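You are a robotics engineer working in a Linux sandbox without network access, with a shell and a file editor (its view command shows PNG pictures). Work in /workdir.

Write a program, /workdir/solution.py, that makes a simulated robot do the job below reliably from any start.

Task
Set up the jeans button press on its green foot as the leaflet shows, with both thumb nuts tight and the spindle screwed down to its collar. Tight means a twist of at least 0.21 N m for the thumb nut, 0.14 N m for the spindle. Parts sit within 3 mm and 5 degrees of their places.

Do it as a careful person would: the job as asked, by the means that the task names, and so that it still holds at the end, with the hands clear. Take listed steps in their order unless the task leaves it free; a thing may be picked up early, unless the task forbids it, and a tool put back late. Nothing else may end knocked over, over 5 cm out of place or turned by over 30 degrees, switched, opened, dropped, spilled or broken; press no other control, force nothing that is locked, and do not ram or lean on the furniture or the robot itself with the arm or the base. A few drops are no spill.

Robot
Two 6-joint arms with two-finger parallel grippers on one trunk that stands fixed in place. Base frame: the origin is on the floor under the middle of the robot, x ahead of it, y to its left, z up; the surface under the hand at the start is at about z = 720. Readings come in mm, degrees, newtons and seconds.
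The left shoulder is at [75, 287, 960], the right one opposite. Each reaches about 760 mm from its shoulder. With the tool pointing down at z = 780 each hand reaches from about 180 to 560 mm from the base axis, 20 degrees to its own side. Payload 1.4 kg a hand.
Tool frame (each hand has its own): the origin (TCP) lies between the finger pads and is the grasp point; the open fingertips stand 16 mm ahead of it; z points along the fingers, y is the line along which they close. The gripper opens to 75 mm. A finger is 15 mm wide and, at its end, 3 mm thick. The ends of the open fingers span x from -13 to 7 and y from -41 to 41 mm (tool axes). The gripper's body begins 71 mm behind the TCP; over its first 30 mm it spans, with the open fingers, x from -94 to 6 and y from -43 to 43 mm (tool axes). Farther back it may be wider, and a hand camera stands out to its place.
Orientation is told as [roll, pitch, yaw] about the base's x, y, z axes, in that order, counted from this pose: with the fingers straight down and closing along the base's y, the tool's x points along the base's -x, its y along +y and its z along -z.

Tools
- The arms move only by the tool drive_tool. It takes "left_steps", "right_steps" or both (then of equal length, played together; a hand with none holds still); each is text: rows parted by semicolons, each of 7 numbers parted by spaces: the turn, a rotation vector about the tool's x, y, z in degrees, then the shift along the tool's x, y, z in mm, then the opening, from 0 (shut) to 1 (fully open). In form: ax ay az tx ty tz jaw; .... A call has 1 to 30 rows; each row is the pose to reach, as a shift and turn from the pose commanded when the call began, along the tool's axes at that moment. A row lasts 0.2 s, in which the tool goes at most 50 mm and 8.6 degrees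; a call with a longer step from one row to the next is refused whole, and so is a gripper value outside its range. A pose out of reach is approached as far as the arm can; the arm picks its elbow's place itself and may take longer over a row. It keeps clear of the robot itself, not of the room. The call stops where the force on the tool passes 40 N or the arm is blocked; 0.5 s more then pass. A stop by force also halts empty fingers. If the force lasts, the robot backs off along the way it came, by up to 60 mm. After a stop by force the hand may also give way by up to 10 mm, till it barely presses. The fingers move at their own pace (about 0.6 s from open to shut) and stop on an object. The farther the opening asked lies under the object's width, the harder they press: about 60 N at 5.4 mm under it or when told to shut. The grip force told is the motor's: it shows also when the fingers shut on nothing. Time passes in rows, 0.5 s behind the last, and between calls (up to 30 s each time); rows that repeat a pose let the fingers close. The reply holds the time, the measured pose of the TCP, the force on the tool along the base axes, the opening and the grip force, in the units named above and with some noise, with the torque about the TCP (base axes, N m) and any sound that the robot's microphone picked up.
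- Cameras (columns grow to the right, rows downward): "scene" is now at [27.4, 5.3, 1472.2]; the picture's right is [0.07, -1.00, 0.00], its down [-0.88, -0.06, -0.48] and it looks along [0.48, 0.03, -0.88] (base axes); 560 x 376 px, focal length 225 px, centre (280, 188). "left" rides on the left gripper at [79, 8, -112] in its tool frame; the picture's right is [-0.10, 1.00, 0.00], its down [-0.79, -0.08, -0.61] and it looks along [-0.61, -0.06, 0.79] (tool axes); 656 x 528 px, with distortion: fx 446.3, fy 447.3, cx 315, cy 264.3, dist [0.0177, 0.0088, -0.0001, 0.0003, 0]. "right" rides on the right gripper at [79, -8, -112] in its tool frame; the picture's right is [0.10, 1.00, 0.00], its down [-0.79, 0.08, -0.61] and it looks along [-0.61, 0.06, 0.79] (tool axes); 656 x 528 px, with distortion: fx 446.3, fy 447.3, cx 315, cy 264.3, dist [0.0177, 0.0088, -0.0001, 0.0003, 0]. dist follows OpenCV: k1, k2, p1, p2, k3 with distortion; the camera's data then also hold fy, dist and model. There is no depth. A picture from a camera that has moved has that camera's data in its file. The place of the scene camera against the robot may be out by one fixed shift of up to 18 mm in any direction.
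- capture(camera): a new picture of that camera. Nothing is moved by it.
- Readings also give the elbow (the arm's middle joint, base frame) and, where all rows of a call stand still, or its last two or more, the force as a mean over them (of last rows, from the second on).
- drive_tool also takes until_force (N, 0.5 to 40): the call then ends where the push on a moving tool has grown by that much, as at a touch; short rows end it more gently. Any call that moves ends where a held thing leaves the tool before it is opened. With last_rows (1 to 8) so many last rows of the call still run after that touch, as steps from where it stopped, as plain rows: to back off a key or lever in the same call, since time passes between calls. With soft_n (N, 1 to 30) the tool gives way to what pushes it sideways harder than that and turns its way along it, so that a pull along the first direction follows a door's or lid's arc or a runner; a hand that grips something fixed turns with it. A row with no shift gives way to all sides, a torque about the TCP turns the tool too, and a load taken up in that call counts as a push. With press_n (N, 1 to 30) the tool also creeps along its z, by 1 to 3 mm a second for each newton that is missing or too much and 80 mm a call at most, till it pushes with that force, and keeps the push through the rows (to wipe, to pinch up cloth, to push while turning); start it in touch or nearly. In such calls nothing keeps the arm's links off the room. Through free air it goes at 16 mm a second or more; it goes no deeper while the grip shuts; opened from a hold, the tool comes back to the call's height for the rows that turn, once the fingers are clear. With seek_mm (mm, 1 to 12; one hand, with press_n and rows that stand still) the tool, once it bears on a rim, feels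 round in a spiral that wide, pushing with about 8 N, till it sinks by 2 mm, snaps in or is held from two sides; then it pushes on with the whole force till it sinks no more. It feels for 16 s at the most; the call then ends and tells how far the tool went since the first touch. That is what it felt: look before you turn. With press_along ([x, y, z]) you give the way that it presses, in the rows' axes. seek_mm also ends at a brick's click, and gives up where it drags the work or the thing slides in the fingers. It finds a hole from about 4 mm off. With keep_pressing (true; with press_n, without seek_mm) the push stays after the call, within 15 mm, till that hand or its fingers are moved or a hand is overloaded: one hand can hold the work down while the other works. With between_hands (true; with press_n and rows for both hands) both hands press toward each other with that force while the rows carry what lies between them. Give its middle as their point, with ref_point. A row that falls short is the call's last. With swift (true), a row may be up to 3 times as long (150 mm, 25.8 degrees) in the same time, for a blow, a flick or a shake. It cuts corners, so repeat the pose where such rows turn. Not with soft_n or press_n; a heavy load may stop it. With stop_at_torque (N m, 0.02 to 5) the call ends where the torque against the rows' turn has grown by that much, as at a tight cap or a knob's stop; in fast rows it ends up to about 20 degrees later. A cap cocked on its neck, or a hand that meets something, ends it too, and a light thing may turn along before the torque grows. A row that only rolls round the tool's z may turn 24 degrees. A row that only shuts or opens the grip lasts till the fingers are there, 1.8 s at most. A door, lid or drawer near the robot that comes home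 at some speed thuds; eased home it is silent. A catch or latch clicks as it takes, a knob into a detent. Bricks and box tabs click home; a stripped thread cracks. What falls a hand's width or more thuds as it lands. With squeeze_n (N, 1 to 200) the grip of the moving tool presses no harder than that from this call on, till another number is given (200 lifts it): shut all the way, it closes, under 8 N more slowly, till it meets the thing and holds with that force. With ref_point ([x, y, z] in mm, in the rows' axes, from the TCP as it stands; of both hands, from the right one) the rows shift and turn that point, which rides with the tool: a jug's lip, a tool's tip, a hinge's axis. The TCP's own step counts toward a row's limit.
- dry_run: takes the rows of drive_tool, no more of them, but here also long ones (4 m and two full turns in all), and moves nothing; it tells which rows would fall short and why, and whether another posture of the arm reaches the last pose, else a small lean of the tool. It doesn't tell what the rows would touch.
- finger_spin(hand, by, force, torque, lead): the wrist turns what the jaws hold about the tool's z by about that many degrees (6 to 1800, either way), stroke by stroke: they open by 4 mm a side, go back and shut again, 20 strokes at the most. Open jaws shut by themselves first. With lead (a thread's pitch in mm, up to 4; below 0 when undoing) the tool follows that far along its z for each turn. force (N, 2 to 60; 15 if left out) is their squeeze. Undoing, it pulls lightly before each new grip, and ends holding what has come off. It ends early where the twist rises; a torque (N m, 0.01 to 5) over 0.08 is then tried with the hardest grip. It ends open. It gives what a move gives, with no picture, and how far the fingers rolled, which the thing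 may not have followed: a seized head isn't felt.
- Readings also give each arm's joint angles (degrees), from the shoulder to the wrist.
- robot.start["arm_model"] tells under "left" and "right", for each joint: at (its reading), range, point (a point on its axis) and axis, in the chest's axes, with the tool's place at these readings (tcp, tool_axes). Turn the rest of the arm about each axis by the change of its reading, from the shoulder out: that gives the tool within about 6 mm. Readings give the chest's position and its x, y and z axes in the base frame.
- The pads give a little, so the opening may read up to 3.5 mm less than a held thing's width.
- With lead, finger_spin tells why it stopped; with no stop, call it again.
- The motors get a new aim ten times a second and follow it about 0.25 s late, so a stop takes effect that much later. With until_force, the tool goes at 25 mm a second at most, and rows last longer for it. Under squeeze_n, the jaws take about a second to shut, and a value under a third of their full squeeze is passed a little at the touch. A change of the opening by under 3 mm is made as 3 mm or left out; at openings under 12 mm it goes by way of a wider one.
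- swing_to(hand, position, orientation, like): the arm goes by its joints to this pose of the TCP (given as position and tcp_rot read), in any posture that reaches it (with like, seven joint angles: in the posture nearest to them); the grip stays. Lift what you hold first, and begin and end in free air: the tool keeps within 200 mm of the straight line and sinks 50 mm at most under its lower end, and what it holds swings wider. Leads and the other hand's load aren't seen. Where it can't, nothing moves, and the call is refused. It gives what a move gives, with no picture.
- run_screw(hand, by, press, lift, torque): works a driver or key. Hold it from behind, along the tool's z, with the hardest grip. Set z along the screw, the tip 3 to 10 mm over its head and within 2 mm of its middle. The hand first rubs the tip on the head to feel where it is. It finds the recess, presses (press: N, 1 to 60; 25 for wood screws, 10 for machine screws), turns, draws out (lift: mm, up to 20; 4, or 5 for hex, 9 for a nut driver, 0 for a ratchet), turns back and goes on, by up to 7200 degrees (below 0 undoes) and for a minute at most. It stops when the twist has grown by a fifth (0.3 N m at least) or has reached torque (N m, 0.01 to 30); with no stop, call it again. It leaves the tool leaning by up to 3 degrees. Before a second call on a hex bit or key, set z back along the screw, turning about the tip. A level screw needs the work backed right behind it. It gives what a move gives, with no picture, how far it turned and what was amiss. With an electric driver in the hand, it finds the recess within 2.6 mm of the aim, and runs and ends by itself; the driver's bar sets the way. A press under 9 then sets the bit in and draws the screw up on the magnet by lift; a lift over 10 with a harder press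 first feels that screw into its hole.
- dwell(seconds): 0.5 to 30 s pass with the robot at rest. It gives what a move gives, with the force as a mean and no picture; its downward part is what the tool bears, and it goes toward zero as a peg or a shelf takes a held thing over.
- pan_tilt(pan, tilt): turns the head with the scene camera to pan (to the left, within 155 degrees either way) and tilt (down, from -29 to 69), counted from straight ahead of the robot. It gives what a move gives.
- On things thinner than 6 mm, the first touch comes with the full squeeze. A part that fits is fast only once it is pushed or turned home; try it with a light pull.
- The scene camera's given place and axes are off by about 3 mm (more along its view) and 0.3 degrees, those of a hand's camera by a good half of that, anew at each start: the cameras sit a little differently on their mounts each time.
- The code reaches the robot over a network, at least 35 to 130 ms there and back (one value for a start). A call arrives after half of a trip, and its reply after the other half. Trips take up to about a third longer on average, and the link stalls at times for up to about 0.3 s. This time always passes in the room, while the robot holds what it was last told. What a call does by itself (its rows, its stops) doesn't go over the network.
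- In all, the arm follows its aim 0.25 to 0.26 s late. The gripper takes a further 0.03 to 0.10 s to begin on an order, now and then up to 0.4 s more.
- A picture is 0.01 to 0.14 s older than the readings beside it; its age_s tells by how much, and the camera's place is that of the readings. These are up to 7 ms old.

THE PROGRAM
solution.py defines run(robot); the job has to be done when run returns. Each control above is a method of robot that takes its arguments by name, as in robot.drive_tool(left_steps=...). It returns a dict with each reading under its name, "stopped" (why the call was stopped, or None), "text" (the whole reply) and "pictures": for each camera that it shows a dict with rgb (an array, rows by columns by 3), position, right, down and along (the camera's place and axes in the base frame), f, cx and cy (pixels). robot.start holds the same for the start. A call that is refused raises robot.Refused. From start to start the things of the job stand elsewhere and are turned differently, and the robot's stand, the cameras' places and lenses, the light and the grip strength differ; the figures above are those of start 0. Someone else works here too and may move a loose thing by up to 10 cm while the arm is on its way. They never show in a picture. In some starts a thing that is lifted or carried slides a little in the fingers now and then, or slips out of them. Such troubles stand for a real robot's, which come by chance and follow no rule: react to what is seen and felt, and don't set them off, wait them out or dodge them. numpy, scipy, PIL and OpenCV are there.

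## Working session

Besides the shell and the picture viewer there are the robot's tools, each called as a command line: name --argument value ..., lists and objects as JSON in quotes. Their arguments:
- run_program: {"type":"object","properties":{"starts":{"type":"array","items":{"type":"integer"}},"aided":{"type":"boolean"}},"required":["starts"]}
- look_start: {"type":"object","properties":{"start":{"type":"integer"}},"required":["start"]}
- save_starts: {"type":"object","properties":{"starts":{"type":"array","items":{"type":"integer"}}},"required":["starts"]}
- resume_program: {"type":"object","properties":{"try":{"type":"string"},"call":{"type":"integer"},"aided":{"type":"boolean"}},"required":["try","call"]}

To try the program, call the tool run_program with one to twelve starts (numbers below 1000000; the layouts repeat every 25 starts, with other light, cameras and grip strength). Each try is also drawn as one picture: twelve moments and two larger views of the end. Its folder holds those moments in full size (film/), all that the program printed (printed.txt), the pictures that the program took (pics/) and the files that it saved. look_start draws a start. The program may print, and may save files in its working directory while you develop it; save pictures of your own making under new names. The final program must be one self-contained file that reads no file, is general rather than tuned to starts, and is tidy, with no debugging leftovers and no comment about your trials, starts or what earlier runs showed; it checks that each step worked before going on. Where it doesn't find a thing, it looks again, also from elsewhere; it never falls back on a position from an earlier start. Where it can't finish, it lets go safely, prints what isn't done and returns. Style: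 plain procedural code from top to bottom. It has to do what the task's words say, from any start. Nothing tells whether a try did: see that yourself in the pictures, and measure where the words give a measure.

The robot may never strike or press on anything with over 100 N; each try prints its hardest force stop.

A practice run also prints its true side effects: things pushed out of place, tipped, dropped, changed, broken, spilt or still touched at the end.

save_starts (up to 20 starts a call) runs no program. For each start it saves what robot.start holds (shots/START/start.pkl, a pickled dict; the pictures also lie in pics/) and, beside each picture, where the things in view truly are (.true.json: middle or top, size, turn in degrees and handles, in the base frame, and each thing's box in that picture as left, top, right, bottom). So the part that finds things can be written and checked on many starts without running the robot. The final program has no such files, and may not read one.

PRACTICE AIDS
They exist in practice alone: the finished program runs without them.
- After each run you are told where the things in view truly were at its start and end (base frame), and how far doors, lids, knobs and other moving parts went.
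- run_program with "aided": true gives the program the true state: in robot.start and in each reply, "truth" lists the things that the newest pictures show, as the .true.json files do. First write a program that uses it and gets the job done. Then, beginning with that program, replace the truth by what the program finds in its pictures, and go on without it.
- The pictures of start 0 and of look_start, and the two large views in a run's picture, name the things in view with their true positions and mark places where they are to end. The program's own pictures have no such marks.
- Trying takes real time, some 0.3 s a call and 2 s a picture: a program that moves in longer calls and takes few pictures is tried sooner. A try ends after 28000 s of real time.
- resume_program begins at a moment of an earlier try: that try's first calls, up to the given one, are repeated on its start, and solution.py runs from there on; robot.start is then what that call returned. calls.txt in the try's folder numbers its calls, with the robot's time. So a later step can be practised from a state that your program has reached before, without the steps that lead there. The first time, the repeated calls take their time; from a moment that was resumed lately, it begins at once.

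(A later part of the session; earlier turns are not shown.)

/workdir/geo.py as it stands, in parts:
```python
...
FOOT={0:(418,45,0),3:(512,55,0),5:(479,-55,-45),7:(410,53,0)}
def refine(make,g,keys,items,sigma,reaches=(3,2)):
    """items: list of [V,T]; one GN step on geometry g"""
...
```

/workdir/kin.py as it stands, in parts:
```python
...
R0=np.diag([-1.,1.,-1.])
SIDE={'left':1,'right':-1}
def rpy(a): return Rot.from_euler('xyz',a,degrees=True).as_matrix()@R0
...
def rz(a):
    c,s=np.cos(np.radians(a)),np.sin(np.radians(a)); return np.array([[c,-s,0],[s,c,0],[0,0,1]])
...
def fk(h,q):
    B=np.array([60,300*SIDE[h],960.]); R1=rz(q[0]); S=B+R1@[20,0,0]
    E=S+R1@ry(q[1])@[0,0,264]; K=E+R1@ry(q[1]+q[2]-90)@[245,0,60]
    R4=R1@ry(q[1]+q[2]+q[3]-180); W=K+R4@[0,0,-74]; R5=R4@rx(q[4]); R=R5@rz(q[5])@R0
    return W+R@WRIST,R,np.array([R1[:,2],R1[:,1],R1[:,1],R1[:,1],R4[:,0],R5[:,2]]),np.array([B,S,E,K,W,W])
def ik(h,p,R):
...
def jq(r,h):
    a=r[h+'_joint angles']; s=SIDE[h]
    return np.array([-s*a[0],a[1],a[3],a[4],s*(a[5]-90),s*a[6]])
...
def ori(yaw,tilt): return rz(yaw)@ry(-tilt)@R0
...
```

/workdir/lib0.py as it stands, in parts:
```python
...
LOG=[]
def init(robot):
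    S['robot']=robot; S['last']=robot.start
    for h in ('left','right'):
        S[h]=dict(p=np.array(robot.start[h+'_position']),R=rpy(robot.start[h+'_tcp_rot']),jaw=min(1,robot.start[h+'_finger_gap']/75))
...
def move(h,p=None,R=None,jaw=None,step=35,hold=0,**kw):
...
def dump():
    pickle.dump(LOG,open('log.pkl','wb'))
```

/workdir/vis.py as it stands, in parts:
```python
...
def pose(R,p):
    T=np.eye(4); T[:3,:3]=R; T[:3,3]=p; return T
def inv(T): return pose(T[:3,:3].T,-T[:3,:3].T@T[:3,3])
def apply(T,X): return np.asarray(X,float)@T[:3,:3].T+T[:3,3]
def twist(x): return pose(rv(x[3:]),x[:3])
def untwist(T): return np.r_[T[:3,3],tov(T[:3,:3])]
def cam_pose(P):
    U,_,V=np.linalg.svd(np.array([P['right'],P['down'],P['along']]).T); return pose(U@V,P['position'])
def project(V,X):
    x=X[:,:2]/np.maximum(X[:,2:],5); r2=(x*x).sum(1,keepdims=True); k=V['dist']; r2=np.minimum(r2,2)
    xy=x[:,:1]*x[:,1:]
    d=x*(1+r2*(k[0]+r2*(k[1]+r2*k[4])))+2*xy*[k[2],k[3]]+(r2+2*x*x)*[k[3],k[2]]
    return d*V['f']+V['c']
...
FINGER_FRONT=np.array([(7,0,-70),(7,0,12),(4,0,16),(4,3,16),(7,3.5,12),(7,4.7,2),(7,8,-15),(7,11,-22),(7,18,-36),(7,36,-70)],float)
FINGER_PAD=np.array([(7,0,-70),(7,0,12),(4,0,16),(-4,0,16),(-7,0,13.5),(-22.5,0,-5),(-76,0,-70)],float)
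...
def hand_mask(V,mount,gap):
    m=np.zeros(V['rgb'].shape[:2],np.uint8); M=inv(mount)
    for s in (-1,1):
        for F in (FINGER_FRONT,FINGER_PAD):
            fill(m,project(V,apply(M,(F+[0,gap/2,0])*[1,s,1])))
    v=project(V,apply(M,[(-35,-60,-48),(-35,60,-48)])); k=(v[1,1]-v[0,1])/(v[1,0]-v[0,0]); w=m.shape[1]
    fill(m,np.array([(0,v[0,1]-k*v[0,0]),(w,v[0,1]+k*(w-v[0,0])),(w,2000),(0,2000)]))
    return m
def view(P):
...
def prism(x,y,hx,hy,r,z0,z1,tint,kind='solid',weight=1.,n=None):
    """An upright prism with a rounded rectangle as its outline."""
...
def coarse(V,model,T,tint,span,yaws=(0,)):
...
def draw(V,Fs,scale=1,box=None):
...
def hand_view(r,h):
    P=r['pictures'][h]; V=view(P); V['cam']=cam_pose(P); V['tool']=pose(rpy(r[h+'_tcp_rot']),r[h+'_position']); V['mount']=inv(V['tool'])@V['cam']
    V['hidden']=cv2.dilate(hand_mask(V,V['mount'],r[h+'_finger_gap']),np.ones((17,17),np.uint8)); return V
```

```bash
cd /workdir
cat > e6.py <<'EOF'
def run(robot):
    init(robot)
    Rr=ori(75,42); pr=np.array([330,-150,900.])
    move('left',[330,250,930],R0)
    move('right',pr,Rr,hold=2)
    print(ik('right',pr,Rr))
    for yaw,tilt,roll,p,j in [(0,0,0,(370,40,790),1),(0,0,0,(370,40,790),.38),(-90,0,0,(370,40,790),.38),(-90,0,0,(370,40,790),1),(70,0,0,(370,60,790),.38),(-90,65,0,(375,0,860),.38),(-90,65,0,(375,0,860),1),(0,0,0,(330,60,760),.38)]:
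        p=np.array(p,float)+[0,0,75]
        R=ori(yaw,tilt); print(ik('left',p,R))
        r=move('left',p,R,j,hold=3); c=robot.capture(camera='right'); r['pictures']=c['pictures']; r.pop('truth'); LOG.append(('g','right',r))
    dump()
EOF
cat kin.py lib0.py e6.py > solution.py
```

```text
(no output)
```

run_program --starts '[0]' --aided true

```text
start 0: the program ran to its end; ended at 32 s after 18 calls; force stops 0; side effects: none; picture: runs/009_start0/film.png
truly, at the start (base frame, mm): cup die middle [437.0, -98.0, 756.0], turned -97.0 degrees; punch plate middle [431.0, 342.0, 743.0], turned -79.0 degrees; bridge middle [257.0, 10.0, 733.0], turned 108.0 degrees; spring sleeve middle [541.0, 149.0, 738.0], turned 28.0 degrees; spring sleeve middle [396.0, 216.0, 738.0], turned -64.0 degrees; thumb nut middle [375.0, -266.0, 728.0], turned -21.0 degrees; thumb nut middle [299.0, -253.0, 728.0], turned 111.0 degrees; spindle middle [426.0, -183.0, 765.0], turned -97.0 degrees; die block middle [431.0, -143.0, 738.0], turned -97.0 degrees; scrap tray middle [417.0, -425.0, 737.0], turned -90.0 degrees; plate rest middle [431.0, 342.0, 731.0], turned -79.0 degrees
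truly, at the end (base frame, mm): cup die middle [437.0, -98.0, 756.0], turned -97.0 degrees; punch plate middle [431.0, 342.0, 743.0], turned -79.0 degrees; bridge middle [257.0, 10.0, 733.0], turned 108.0 degrees; spring sleeve middle [541.0, 149.0, 738.0], turned 28.0 degrees; spring sleeve middle [396.0, 216.0, 738.0], turned -64.0 degrees; thumb nut middle [375.0, -266.0, 728.0], turned -21.0 degrees; thumb nut middle [299.0, -253.0, 728.0], turned 111.0 degrees; spindle middle [426.0, -183.0, 765.0], turned -97.0 degrees; die block middle [431.0, -143.0, 738.0], turned -97.0 degrees; plate rest middle [431.0, 342.0, 731.0], turned -79.0 degrees; scrap tray middle [417.0, -425.0, 737.0], turned -90.0 degrees; leaflet middle [752.0, 8.0, 853.0], turned -85.0 degrees
None []
cmd [ 330. -150.  900.] [  0. -42.  75.]
 t 5.1 right [330.2, -150.1, 904.5] [-0.6, -41.5, 74.9] F [0.3, 0.1, 1.6] T [-0.06, 0.06, -0.06] gap 75.0 0.1 q [16.9, -5.4, 0.0, 132.0, 27.6, 56.2, -49.8] stop None []
[ 16.53080494  -4.62249413 132.52510321  26.88293374  34.77390878
  50.45690988]
[-36.29591541  40.9078116   75.26621106  63.82597734  -0.
  36.29591541]
cmd [370.  40. 865.] [0. 0. 0.]
 t 7.8 left [373.5, 40.7, 869.2] [-0.2, -1.0, -0.2] F [-4.8, 4.4, -0.3] T [-0.04, -0.05, 0.0] gap 75.0 0.1 q [36.1, 40.5, 0.0, 74.9, 63.7, 90.4, 35.9] stop None []
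[-36.29591541  40.9078116   75.26621106  63.82597734  -0.
  36.29591541]
cmd [370.  40. 865.] [0. 0. 0.]
 t 9.7 left [374.5, 39.3, 868.5] [-0.1, -0.7, 0.0] F [-0.9, 2.0, 0.8] T [-0.01, -0.03, 0.0] gap 28.7 0.1 q [36.2, 41.0, 0.0, 74.2, 64.2, 90.3, 36.1] stop None []
[-44.44012421  39.70621011  77.30217256  62.99161733  -0.
 -45.55987579]
cmd [370.  40. 865.] [  0.   0. -90.]
 t 13.4 left [369.4, 43.9, 860.3] [-1.0, 1.1, -89.2] F [4.3, -3.7, 0.3] T [0.08, 0.04, 0.06] gap 28.7 0.1 q [44.1, 40.9, 0.0, 76.6, 64.0, 90.1, -45.0] stop None []
[-44.44012421  39.70621011  77.30217256  62.99161733  -0.
 -45.55987579]
cmd [370.  40. 865.] [  0.   0. -90.]
 t 15.3 left [369.5, 43.9, 860.4] [-0.9, 1.0, -89.5] F [2.9, -1.9, 0.1] T [0.05, 0.03, 0.04] gap 74.8 0.1 q [44.1, 40.7, 0.0, 76.9, 63.7, 90.1, -45.3] stop None []
[-31.43117478  28.11069409  95.96153324  55.92777268  -0.
 101.43117478]
cmd [370.  60. 865.] [ 0.  0. 70.]
 t 20.9 left [366.9, 60.1, 860.5] [1.1, -0.3, 69.3] F [4.4, -3.0, 0.6] T [0.05, 0.04, -0.06] gap 28.6 0.1 q [31.7, 29.0, 0.0, 95.6, 56.5, 90.1, 101.0] stop None []
[-28.05495527  13.61790014 118.37427762   2.76248713 -53.11232583
 -38.41418852]
cmd [375.   0. 935.] [  0. -65. -90.]
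 t 26.4 left [372.2, 0.2, 935.0] [0.8, -65.0, -90.2] F [-3.6, 0.9, -0.4] T [-0.02, -0.03, 0.06] gap 28.6 0.1 q [28.4, 12.7, 0.0, 119.8, 1.3, 37.6, -37.6] stop None []
[-28.05495527  13.61790014 118.37427762   2.76248713 -53.11232583
 -38.41418852]
cmd [375.   0. 935.] [  0. -65. -90.]
 t 28.1 left [372.2, 0.7, 934.2] [-0.2, -64.8, -89.5] F [-2.7, -0.3, -1.4] T [-0.03, -0.02, 0.03] gap 74.6 0.0 q [28.3, 13.0, 0.0, 119.3, 2.2, 37.4, -37.9] stop None []
[-37.39180833  33.51751089  94.79298537  51.68950373  -0.
  37.39180833]
cmd [330.  60. 835.] [0. 0. 0.]
 t 32.2 left [328.2, 57.9, 836.7] [-1.0, -0.2, -0.7] F [-2.9, 1.6, 1.1] T [-0.07, 0.0, -0.04] gap 28.7 0.1 q [37.6, 32.7, 0.0, 95.6, 50.9, 89.3, 36.9] stop None []
```

```bash
cd /workdir; cat > cal.py <<'EOF'
from geo import *
PRIOR=np.r_[np.tile([0.8,0.8,1.2,2.2,1.3,2.7,1.7,1.7,2.2,0.22,0.22,0.22],2),20,20,4,3]
SAG=np.array([0,0.04,0,0.55,0.2,0.1])
SLOT={'left':0,'right':12}
def weight_torque(q,h):
    p,R,A,P=fk(h,q)
    pts=np.array([(P[1]+P[2])/2,(P[2]+P[3])/2,P[3],P[4],P[4]+R@[0,0,70],p+R@[79,0,-112]]); ms=np.array([1.3,1.0,0.45,0.4,0.65,0.08])
    arm=np.cross(A[:,None],pts[None]-P[:,None])[...,2]
    return -9.81e-3*(arm*(np.arange(6)[:,None]<=np.array([1,2,3,4,5,5])))@ms
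def true_chain(C,h,q):
    return fk(h,q+C['x'][SLOT[h]:SLOT[h]+6]+SAG*weight_torque(q,h))
def true_mount(C,h): return C['mount'][h]@twist(C['x'][SLOT[h]+6:SLOT[h]+12])
def true_cam(C,h,q):
    p,R,_,_=true_chain(C,h,q); return pose(R,p)@true_mount(C,h)
def foot_pose(C): return C['foot']@pose(rz(C['x'][26]),C['x'][[24,25,27]])
def screws(A,P,T):
    return np.r_[T[:3,:3].T@np.radians(np.cross(A,T[:3,3]-P)).T,T[:3,:3].T@A.T]
def cam_jac(C,h,q,T):
    p,R,A,P=true_chain(C,h,q); cam=pose(R,p)@true_mount(C,h); J=np.zeros((6,28)); k=SLOT[h]
    J[:,k:k+6]=screws(A,P,T); J[:3,k+6:k+9]=T[:3,:3].T@cam[:3,:3]; J[:,k+9:k+12]=screws(cam[:3,:3].T,cam[:3,3],T)
    return cam,J
def solve(C):
    for it in range(4):
        Hs=np.diag(1/PRIOR**2); b=-Hs@C['x']; F=foot_pose(C); rs=[]
        for h,q,T,info in C['obs']:
            cam,J=cam_jac(C,h,q,F); r=untwist(inv(F)@cam@T); Jq=J[:,SLOT[h]:SLOT[h]+6]
            J[[0,1,5,2],[24,25,26,27]]=-1
            W=np.linalg.inv(np.linalg.inv(info)+0.08**2*Jq@Jq.T+np.diag([.2,.2,.2,.05,.05,.05])**2)
            if it>1: W=W/(1+r@W@r/30)
            Hs+=J.T@W@J; b-=J.T@W@r; rs.append(r)
        C['x']=C['x']+np.linalg.solve(Hs,b)
    C['cov']=np.linalg.inv(Hs); return np.array(rs)
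def calib(s,sel=slice(None)):
    D=pickle.load(open('footfits.pkl','rb')); x,y,a=FOOT[s]
    C=dict(x=np.zeros(28),foot=pose(rz(a+90),[x,y,720]),mount={},obs=[])
    for h in SIDE:
        st=pickle.load(open(f'shots/{s}/start.pkl','rb')); p,R,_,_=fk(h,jq(st,h))
        C['mount'][h]=inv(pose(rpy(st[h+'_tcp_rot']),st[h+'_position']))@cam_pose(st['pictures'][h])
        for o in D[(s,h)][sel]: C['obs'].append((h,read_q(C,h,o['cam']),o['T'],o['info']))
    C['res']=solve(C); return C
def read_q(C,h,cam):
    t=cam@inv(C['mount'][h]); return ik(h,t[:3,3],t[:3,:3])
EOF
cat > t6.py <<'EOF'
from cal import *
np.set_printoptions(precision=2,suppress=True,linewidth=200)
for s in (3,5,7,0):
    C=calib(s); print(s,foot_pose(C)[:3,3],C['x'][26].round(2),np.median(np.abs(C['res']),0),np.abs(C['res']).max(0)); 
    C2=calib(s,slice(1,None,7)); 
    for h in SIDE:
        out=[]
        for p in ([400,0,760],[600,0,760],[300,300*SIDE[h],760],[520,50,850]):
            q=ik(h,np.array(p,float),ori(-20*SIDE[h],30)); 
            if q is not None: out.append(untwist(inv(true_cam(C,h,q)@inv(C['mount'][h]))@true_cam(C2,h,q)@inv(C['mount'][h])))
        print('   4-view error',np.abs(out).max(0))
L=pickle.load(open('runs/009_start0/log.pkl','rb')); ims=[]
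for t,h,r in L:
    V=hand_view(r,h); cam=true_cam(C,h,read_q(C,h,V['cam'])); p,R,_,_=true_chain(C,'left',jq(r,'left')); T=inv(cam)@pose(R,p)
    im=np.clip((r['pictures'][h]['rgb'][:,:,::-1]/255.)**0.6*255,0,255).astype(np.uint8); g=r['left_finger_gap']/2
    def line(X,c): cv2.polylines(im,[np.round(project(V,apply(T,X))).astype(np.int32)],True,c,1)
    for sg in (-1,1):
        line((FINGER_FRONT+[0,g,0])*[1,sg,1],(0,255,255)); line((FINGER_PAD+[0,g,0])*[1,sg,1],(0,255,0))
    for z in (-71,-101): line([(-94,-43,z),(6,-43,z),(6,43,z),(-94,43,z)],(0,0,255))
    M=C['mount']['left']
    for z in (0,-23): line(apply(M,[(-21,-21,z),(21,-21,z),(21,21,z),(-21,21,z)]),(255,0,255))
    ims.append(im[::-1,::-1][60:460,60:600])
cv2.imwrite('v/a.png',np.vstack([np.hstack(ims[:3]),np.hstack(ims[3:6]),np.hstack(ims[5:8])]))
EOF
python3 t6.py
```

```text
3 [512.78  42.02 719.25] -1.22 [0.64 0.6  0.72 0.12 0.1  0.12] [13.17 16.23 16.05  2.16  1.53  0.29]
   4-view error [0.55 0.61 1.42 0.33 0.1  0.52]
   4-view error [0.88 1.32 0.42 0.21 0.23 0.6 ]
5 [475.11 -46.03 719.38] -0.06 [0.39 0.41 0.53 0.07 0.09 0.1 ] [1.49 2.89 1.66 0.31 0.3  0.37]
   4-view error [2.36 1.39 1.82 0.08 0.04 0.24]
   4-view error [1.   0.74 0.38 0.17 0.16 0.39]
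7 [424.56  47.31 717.86] -0.51 [0.5  0.45 0.42 0.09 0.08 0.17] [1.21 1.57 1.37 0.28 0.38 0.31]
   4-view error [2.24 1.45 0.6  0.09 0.07 0.12]
   4-view error [2.06 1.79 1.53 0.05 0.12 0.31]
0 [406.29  55.54 719.14] 0.91 [0.39 0.5  0.45 0.08 0.11 0.13] [1.3  1.6  1.18 0.41 0.35 0.33]
   4-view error [4.93 3.11 1.46 0.08 0.12 0.25]
   4-view error [1.09 3.94 2.31 0.24 0.13 0.2 ]
```

View /workdir/v/a.png

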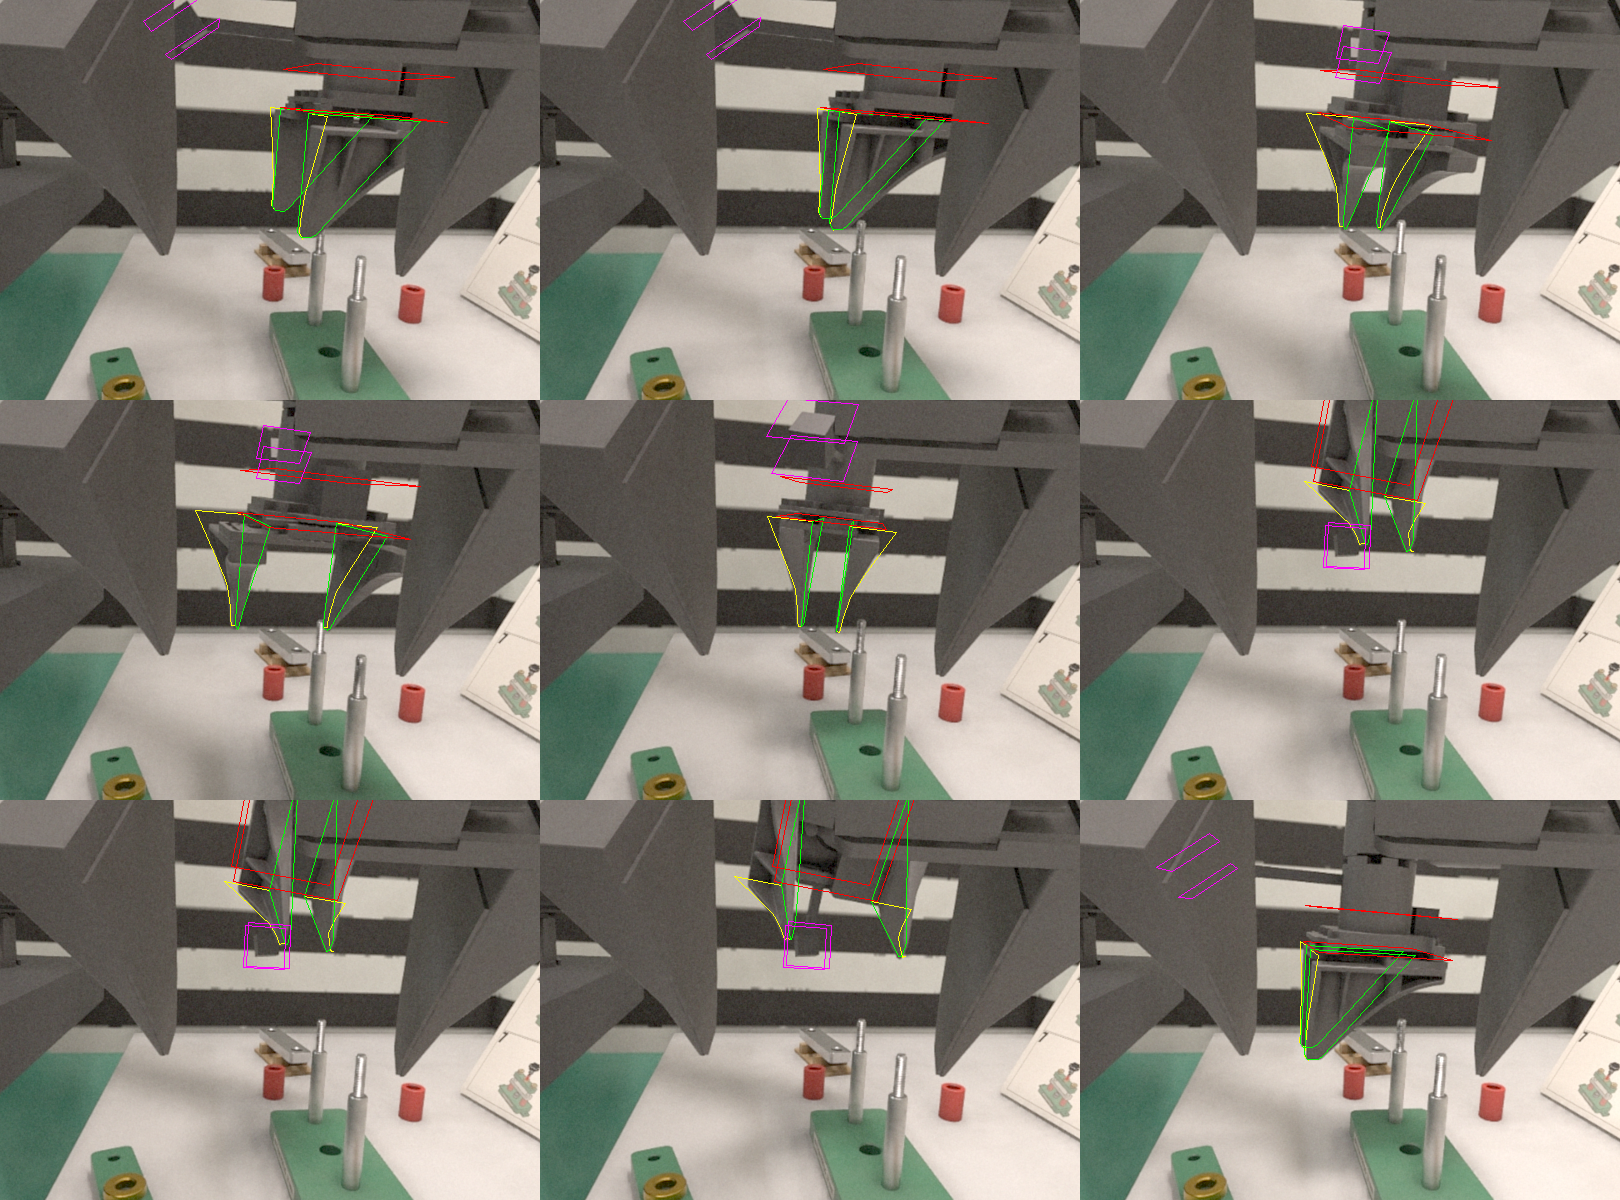

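```bash
cd /workdir
cat > t7.py <<'EOF'
from cal import *
np.set_printoptions(precision=2,suppress=True,linewidth=200)
C=calib(3); D=pickle.load(open('footfits.pkl','rb'))
for o,r,d in zip(C['obs'],C['res'],D[(3,'left')]+D[(3,'right')]):
    if np.abs(r[:3]).max()>2.5: print(o[0],o[1].round(1),(o[1]-d['q']),r,round(d['share'],2))
EOF
python3 t7.py
cat > parts.py <<'EOF'
from cal import *
def fixn(m,like):
    return m
def P(x,y,hx,hy,r,z0,z1,tint,n,kind='solid',nz=None,weight=1.):
    p=prism(x,y,hx,hy,r,z0,z1,tint,kind,weight,n=n)
    if nz: p['nz']=nz
    return p
def Rd(x,r,z0,z1,tint,kind='solid',nz=6,n=10,weight=1.): return P(x,0,r,r,r,z0,z1,tint,(0,0,n),kind,nz,weight)
GEO=dict(
 sleeve=(lambda g:[Rd(0,g['r'],g['z0'],g['h'],'red',nz=16),Rd(0,g['hr'],0,g['h'],'dark','hole')],dict(r=12.5,z0=0.4,h=35.7,hr=8)),
 nut=(lambda g:[Rd(0,g['r'],g['z0'],g['h'],'brass'),Rd(0,g['hr'],0,g['h'],'dark','hole',n=5)],dict(r=13.7,z0=1,h=15.7,hr=4.2)),
 plate=(lambda g:[P(0,0,g['hx'],g['hy'],g['r'],g['z0'],g['h'],'steel',(40,7,4),nz=6),Rd(-g['px'],g['hr'],0,g['h'],'steel','hole'),Rd(g['px'],g['hr'],0,g['h'],'steel','hole')],dict(hx=67.8,hy=15.8,r=6,z0=22.3,h=35.7,px=52,hr=8.5)),
 bridge=(lambda g:[P(0,0,g['hx'],g['hy'],g['r'],g['z0'],g['h'],'green',(40,7,4),nz=6),Rd(-g['px'],g['hr'],0,g['h'],'dark','hole',n=5),Rd(g['px'],g['hr'],0,g['h'],'dark','hole',n=5),Rd(0,g['br'],g['b0'],g['b1'],'brass',nz=2),Rd(0,g['nr'],g['h'],g['b0'],'brass','cover'),Rd(0,g['bh'],0,g['b1'],'dark','hole')],dict(hx=67.8,hy=15.8,r=6,z0=0.4,h=15.7,px=52,hr=5,br=14,b0=22,b1=25.8,nr=10,bh=7)),
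 block=(lambda g:[P(0,0,g['hx'],g['hy'],g['r'],0.5,g['h'],'warm',(50,14,2),nz=12),Rd(g['dx'],g['dr'],g['h'],g['dh'],'black'),Rd(g['kx'],25,70,87,'black','cover'),Rd(g['kx'],12,36,70,'black','cover')],dict(hx=84.8,hy=24.8,r=4,h=35.7,dx=-45,dr=13.9,dh=49.8,kx=40)),
)
NAMES={'sleeve':'spring sleeve','nut':'thumb nut','plate':'punch plate','bridge':'bridge','block':'die block'}
EOF
cat > t8.py <<'EOF'
from parts import *
import sys
C=calib(0); L=pickle.load(open('runs/005_start0/log.pkl','rb')); tr=json=None
import json
tr=json.load(open('shots/0/pics/000_scene.true.json'))['things']
ims=[]
for kind,idx,tint,keys in [('sleeve',[2,4,6,7,11,12],'red','r h hr'),('nut',[17,18,19],'brass','r z0 h hr'),('plate',[7,8,9,10],None,'hy r z0 px hr'),('bridge',[20,21,22],'green','hy r h px hr br b0 bh'),('block',[13,14,15,16],'warm','hy r dx dr dh')]:
    make,g=GEO[kind]; items=[]
    t=[t for t in tr if t['name']==NAMES[kind]][1 if kind=='sleeve' else 0]
    for i in idx:
        _,h,r=L[i]; V=view(r['pictures'][h]); V['hidden']=cv2.dilate(hand_mask(V,C['mount'][h],75),np.ones((13,13),np.uint8))
        cam=true_cam(C,h,read_q(C,h,cam_pose(r['pictures'][h]))); T=inv(cam)@pose(rz(t['yaw']),[*t['centre'][:2],720])
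        sg=[5,5,1,.2,.2,1]
        F=fit(V,make(g),T,sg,(10,8,6,4,3,2)); items.append([V,T,F['T']])
    for k in range(3): g=refine(make,g,keys.split(),items,sg,(5,3))
    for it in items:
        F=fit(it[0],make(g),it[1],sg,(3,2),start=it[2]); print('  ',untwist(inv(it[1])@F['T']).round(1),round(F['share'],2))
    for it in items[-2:]:
        F=fit(it[0],make(g),it[1],sg,(3,2),start=it[2]); c=project(it[0],apply(F['T'],[[0,0,20]]))[0]; w=180 if kind in('plate','bridge','block') else 60; c=np.clip(c,[w,80],[656-w,400]).round()
        ims.append(draw(it[0],[F],2,(c[0]-w,c[1]-80,c[0]+w,c[1]+80)))
cv2.imwrite('v/a.png',np.vstack([np.hstack([ims[0],ims[4],ims[5]]),np.hstack([ims[2],ims[6],ims[7]]),np.hstack([ims[3],ims[8],ims[9]])]))
EOF
python3 t8.py
```

```text
left [-39.3  46.6  61.4  68.6  13.6  69.5] [-0.03  0.13 -0.25  0.08  0.06 -0.08] [-0.78 -1.91  3.11 -0.34  0.18 -0.07] 0.91
right [ 45.5  32.4  81.2  46.4 -11.1 -42.7] [ 0.03  0.08  0.25  0.07 -0.05 -0.11] [-13.17  12.88 -16.05   1.71   1.53  -0.19] 0.93
right [33.6 55.  40.3 71.4  7.   4.2] [ 0.05 -0.17  0.41 -0.1   0.01 -0.08] [  7.95 -12.62  15.34  -1.78  -1.35  -0.06] 0.73
right [ 25.5  24.5 102.4  23.3  20.8  30.4] [-0.1  -0.04 -0.07  0.03  0.06 -0.13] [ 0.11 -2.97  2.43 -0.21 -0.06 -0.1 ] 0.83
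right [33.  59.5 36.4 72.6  9.7 39.3] [ 0.03 -0.24  0.4  -0.28  0.05 -0.13] [-0.85 -2.53 -0.   -0.16 -0.08 -0.19] 0.75
right [27.9 32.6 89.9 28.5 18.9 19.8] [ 0.02 -0.07 -0.41 -0.05 -0.06 -0.15] [ -8.97  16.23 -15.52   2.16   1.03  -0.29] 0.76Traceback (most recent call last):
  File "/workdir/t8.py", line 14, in <module>
    F=fit(V,make(g),T,sg,(10,8,6,4,3,2)); items.append([V,T,F['T']])
                                                            ~^^^^^
TypeError: 'NoneType' object is not subscriptable
```

View /workdir/v/a.png

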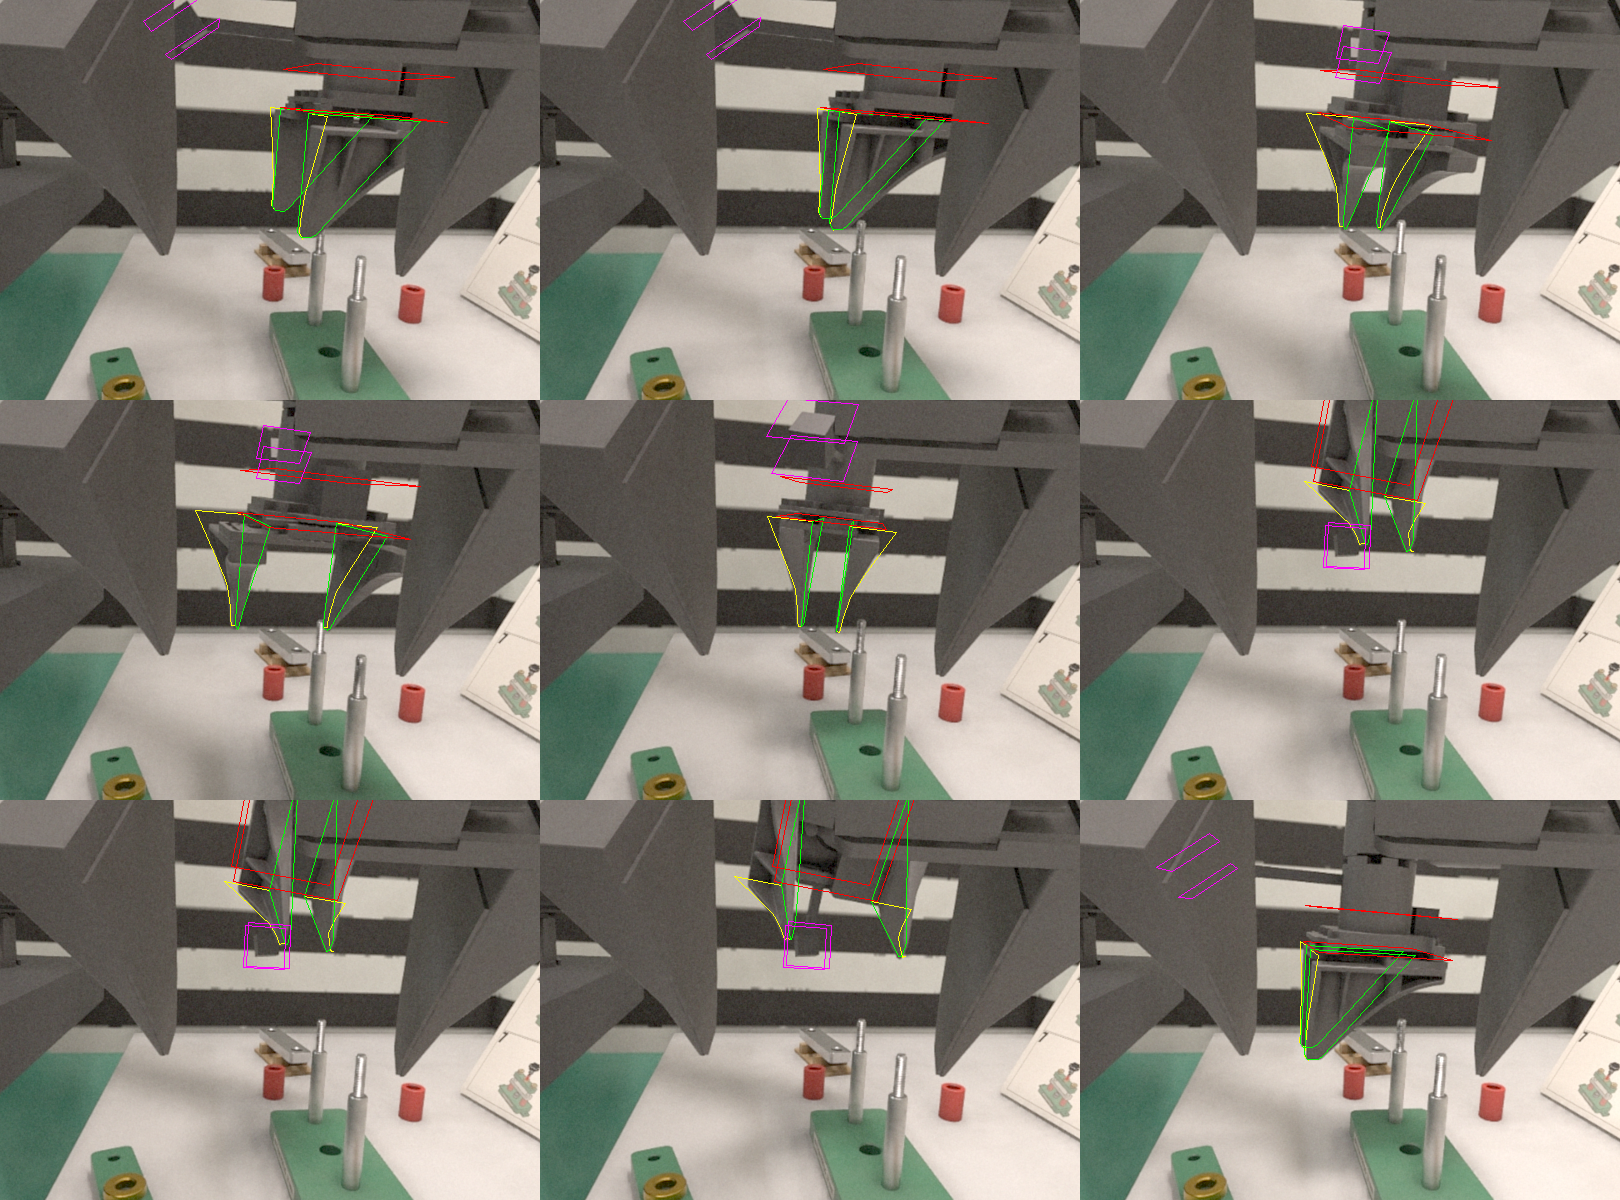

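```bash
cd /workdir; python3 - <<'EOF'
from cal import *
L=[r for t,c,r in pickle.load(open(f'runs/007_start3/log.pkl','rb')) if t=='foot' and c=='right']
C=calib(3); res=C['res'][28:]
print([(i,r['pictures']['right']['age_s'],round(float(np.linalg.norm(e[:3])),1), round(r['time_s']-L[i-1]['time_s'],1)) for i,(r,e) in enumerate(zip(L,res))])
EOF
sed -i "s/F=fit(V,make(g),T,sg,(10,8,6,4,3,2)); items.append(\[V,T,F\['T'\]\])/F=fit(V,make(g),T,sg,(10,8,6,4,3,2))\n        if F: items.append([V,T,F['T']])/" t8.py; python3 t8.py
```

```text
[(0, 0.116, 1.9, -34.7), (1, 0.123, 1.3, 1.1), (2, 0.12, 1.4, 1.2), (3, 0.115, 3.1, 1.5), (4, 0.12, 2.1, 1.3), (5, 0.113, 24.4, 1.1), (6, 0.122, 2.7, 1.6), (7, 0.114, 1.1, 1.5), (8, 0.131, 2.9, 1.3), (9, 0.124, 2.8, 0.9), (10, 0.133, 21.4, 1.5), (11, 0.126, 2.2, 1.1), (12, 0.124, 2.0, 1.2), (13, 0.108, 0.7, 1.1), (14, 0.135, 2.5, 1.1), (15, 0.109, 1.6, 1.1), (16, 0.125, 1.9, 1.1), (17, 0.109, 1.5, 1.1), (18, 0.107, 0.8, 1.3), (19, 0.112, 3.8, 1.6), (20, 0.106, 1.0, 1.3), (21, 0.115, 1.0, 1.6), (22, 0.134, 2.7, 1.5), (23, 0.129, 24.2, 1.5), (24, 0.121, 2.1, 1.5), (25, 0.115, 1.2, 1.2), (26, 0.121, 2.2, 1.1), (27, 0.106, 1.7, 1.3)]
[0.084 0.52 ] {'r': 12.36, 'h': 35.61, 'hr': 7.67}
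[0.096 0.557] {'r': 12.27, 'h': 35.66, 'hr': 7.59}
[0.099 0.522] {'r': 12.25, 'h': 35.62, 'hr': 7.49}
   [-2.5 -4.8 -0.   0.  -0.  -0. ] 0.1
   [ 1.1 -4.1 -0.3  0.  -0.   0. ] 0.11
   [ 2.3 -1.7  0.1 -0.   0.  -0. ] 0.1
   [-0.4  3.2  0.1 -0.  -0.   0. ] 0.15
   [ 0.2  3.1  0.1 -0.   0.   0. ] 0.08
[0.222 0.512] {'r': 13.84, 'z0': -1.04, 'h': 14.14, 'hr': 4.28}
[0.2   0.421] {'r': 13.85, 'z0': -2.69, 'h': 12.56, 'hr': 4.34}
[0.233 0.446] {'r': 13.9, 'z0': -3.9, 'h': 11.17, 'hr': 4.32}
   [-4.3  2.5 -0.1  0.  -0.   0. ] 0.38
   [-0.6  0.7  0.  -0.   0.  -0. ] 0.18
   [-1.5 -0.7 -0.1 -0.   0.   0. ] 0.13
[0.194 0.444] {'hy': 15.89, 'r': 5.83, 'z0': 22.17, 'px': 51.61, 'hr': 8.34}
[0.191 0.429] {'hy': 16.0, 'r': 5.61, 'z0': 21.98, 'px': 51.0, 'hr': 8.14}
[0.195 0.429] {'hy': 16.07, 'r': 5.48, 'z0': 21.84, 'px': 50.14, 'hr': 7.71}
   [-0.1 -0.1 -0.   0.  -0.   0.3] 0.11
   [ 0.5 -1.4 -0.   0.   0.  -0. ] 0.13
   [ 0.3  4.5  0.  -0.   0.  -0.6] 0.31
   [-1.3  3.3  1.3 -0.   0.1 -0.6] 0.24
[0.113 0.503] {'hy': 15.55, 'r': 5.65, 'h': 15.65, 'px': 51.8, 'hr': 5.21, 'br': 13.94, 'b0': 22.0, 'bh': 7.12}
[0.116 0.498] {'hy': 15.28, 'r': 5.59, 'h': 15.55, 'px': 51.63, 'hr': 5.48, 'br': 13.9, 'b0': 22.27, 'bh': 7.14}
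[0.117 0.489] {'hy': 15.06, 'r': 5.6, 'h': 15.5, 'px': 51.44, 'hr': 5.73, 'br': 13.9, 'b0': 22.66, 'bh': 7.18}
   [-2.9 -0.9  0.  -0.   0.   0.6] 0.12
   [-0.2  0.6 -0.2 -0.  -0.   0.3] 0.14
   [ 0. -0.  0.  0.  0.  0.] 0.15
[0.498 0.44 ] {'hy': 25.1, 'r': 3.77, 'dx': -45.17, 'dr': 13.79, 'dh': 49.5}
[0.502 0.404] {'hy': 25.16, 'r': 3.74, 'dx': -45.21, 'dr': 13.71, 'dh': 49.46}
[0.507 0.402] {'hy': 25.17, 'r': 3.73, 'dx': -45.22, 'dr': 13.68, 'dh': 49.47}
   [-4.3 -1.3 -1.6  0.  -0.   0.1] 0.44
   [-2.5 -0.  -1.9  0.  -0.   0.6] 0.44
   [-2.6 -3.9  0.9 -0.   0.  -0.2] 0.26
   [-4.  -8.8 -0.6 -0.  -0.1  0.7] 0.92
```

```bash
cd /workdir
python3 - <<'EOF'
s=open('t8.py').read()
s=s.replace("F=fit(V,make(g),T,sg,(10,8,6,4,3,2))\n","T0=T; sg=[8,8,3,.3,.3,2]\n        if tint: T=coarse(V,make(g),T,tint,50)[1]; T=pose(T0[:3,:3],T[:3,3])\n        else: T=max([fit(V,make(g),T,sg,(10,6,4,2),start=T@pose(np.eye(3),[a,b,0])) for a in (-10,0,10) for b in (-10,-5,0,5,10)],key=lambda F:F['good'])['T']\n        F=fit(V,make(g),T0,sg,(10,8,6,4,3,2),start=T); T=T0\n")
s=s.replace("print('  ',untwist(inv(it[1])@F['T']).round(1)","print('  ',(rz(t['yaw'])@untwist(inv(it[1])@F['T'])[:3]).round(1)")
s=s.replace("for k in range(3): g=refine(make,g,keys.split(),items,sg,(5,3))","for k in range(2): g=refine(make,g,keys.split(),items,sg,(5,3))")
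s=s.replace("[2,4,6,7,11,12]","[2,4,7,11,12]")
open('t8.py','w').write(s)
EOF
python3 t8.py
```

```text
[0.764 0.406] {'r': 12.81, 'h': 35.55, 'hr': 8.02}
[0.763 0.27 ] {'r': 12.86, 'h': 35.27, 'hr': 7.83}
   [-14.    5.2  -0.7] 0.8
   [-13.7   4.    0.4] 0.77
   [-14.6   8.   -1.1] 0.74
   [-14.4   5.1  -1.5] 0.82
   [-14.1   7.4  -1.4] 0.79
[0.537 0.426] {'r': 13.84, 'z0': -4.72, 'h': 8.82, 'hr': 4.36}
[0.334 0.385] {'r': 14.12, 'z0': -4.55, 'h': 3.87, 'hr': 4.4}
   [-6.   4.4  0.5] 0.6
   [-5.8  4.4 -3.2] 0.27
   [-4.7  3.7 -0.9] 0.13
[0.552 0.402] {'hy': 15.79, 'r': 5.52, 'z0': 22.19, 'px': 52.05, 'hr': 8.49}
[0.553 0.389] {'hy': 15.77, 'r': 5.29, 'z0': 22.11, 'px': 52.05, 'hr': 8.49}
   [-10.2   9.2  -1.1] 0.3
   [-10.4   8.2  -1.4] 0.27
   [-17.6   9.   -0.8] 0.81
   [-18.    9.1  -1.8] 0.89
[0.565 0.441] {'hy': 15.89, 'r': 6.14, 'h': 16.22, 'px': 51.96, 'hr': 4.99, 'br': 13.93, 'b0': 22.43, 'bh': 7.04}
[0.583 0.388] {'hy': 15.96, 'r': 6.33, 'h': 16.77, 'px': 51.94, 'hr': 4.96, 'br': 13.91, 'b0': 22.97, 'bh': 7.12}
   [-12.8   4.1   1.1] 0.86
   [-11.3   2.9   1. ] 0.75
   [-12.1   3.6   1.5] 0.48
[0.887 0.33 ] {'hy': 24.91, 'r': 3.89, 'dx': -45.03, 'dr': 13.79, 'dh': 49.38}
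[0.924 0.294] {'hy': 24.92, 'r': 3.88, 'dx': -45.0, 'dr': 13.75, 'dh': 49.26}
   [-10.    5.6  -2.3] 0.93
   [-9.   3.5 -2.3] 0.92
   [-9.   5.6 -1.3] 0.96
   [-8.5  5.1 -0.4] 0.95
```

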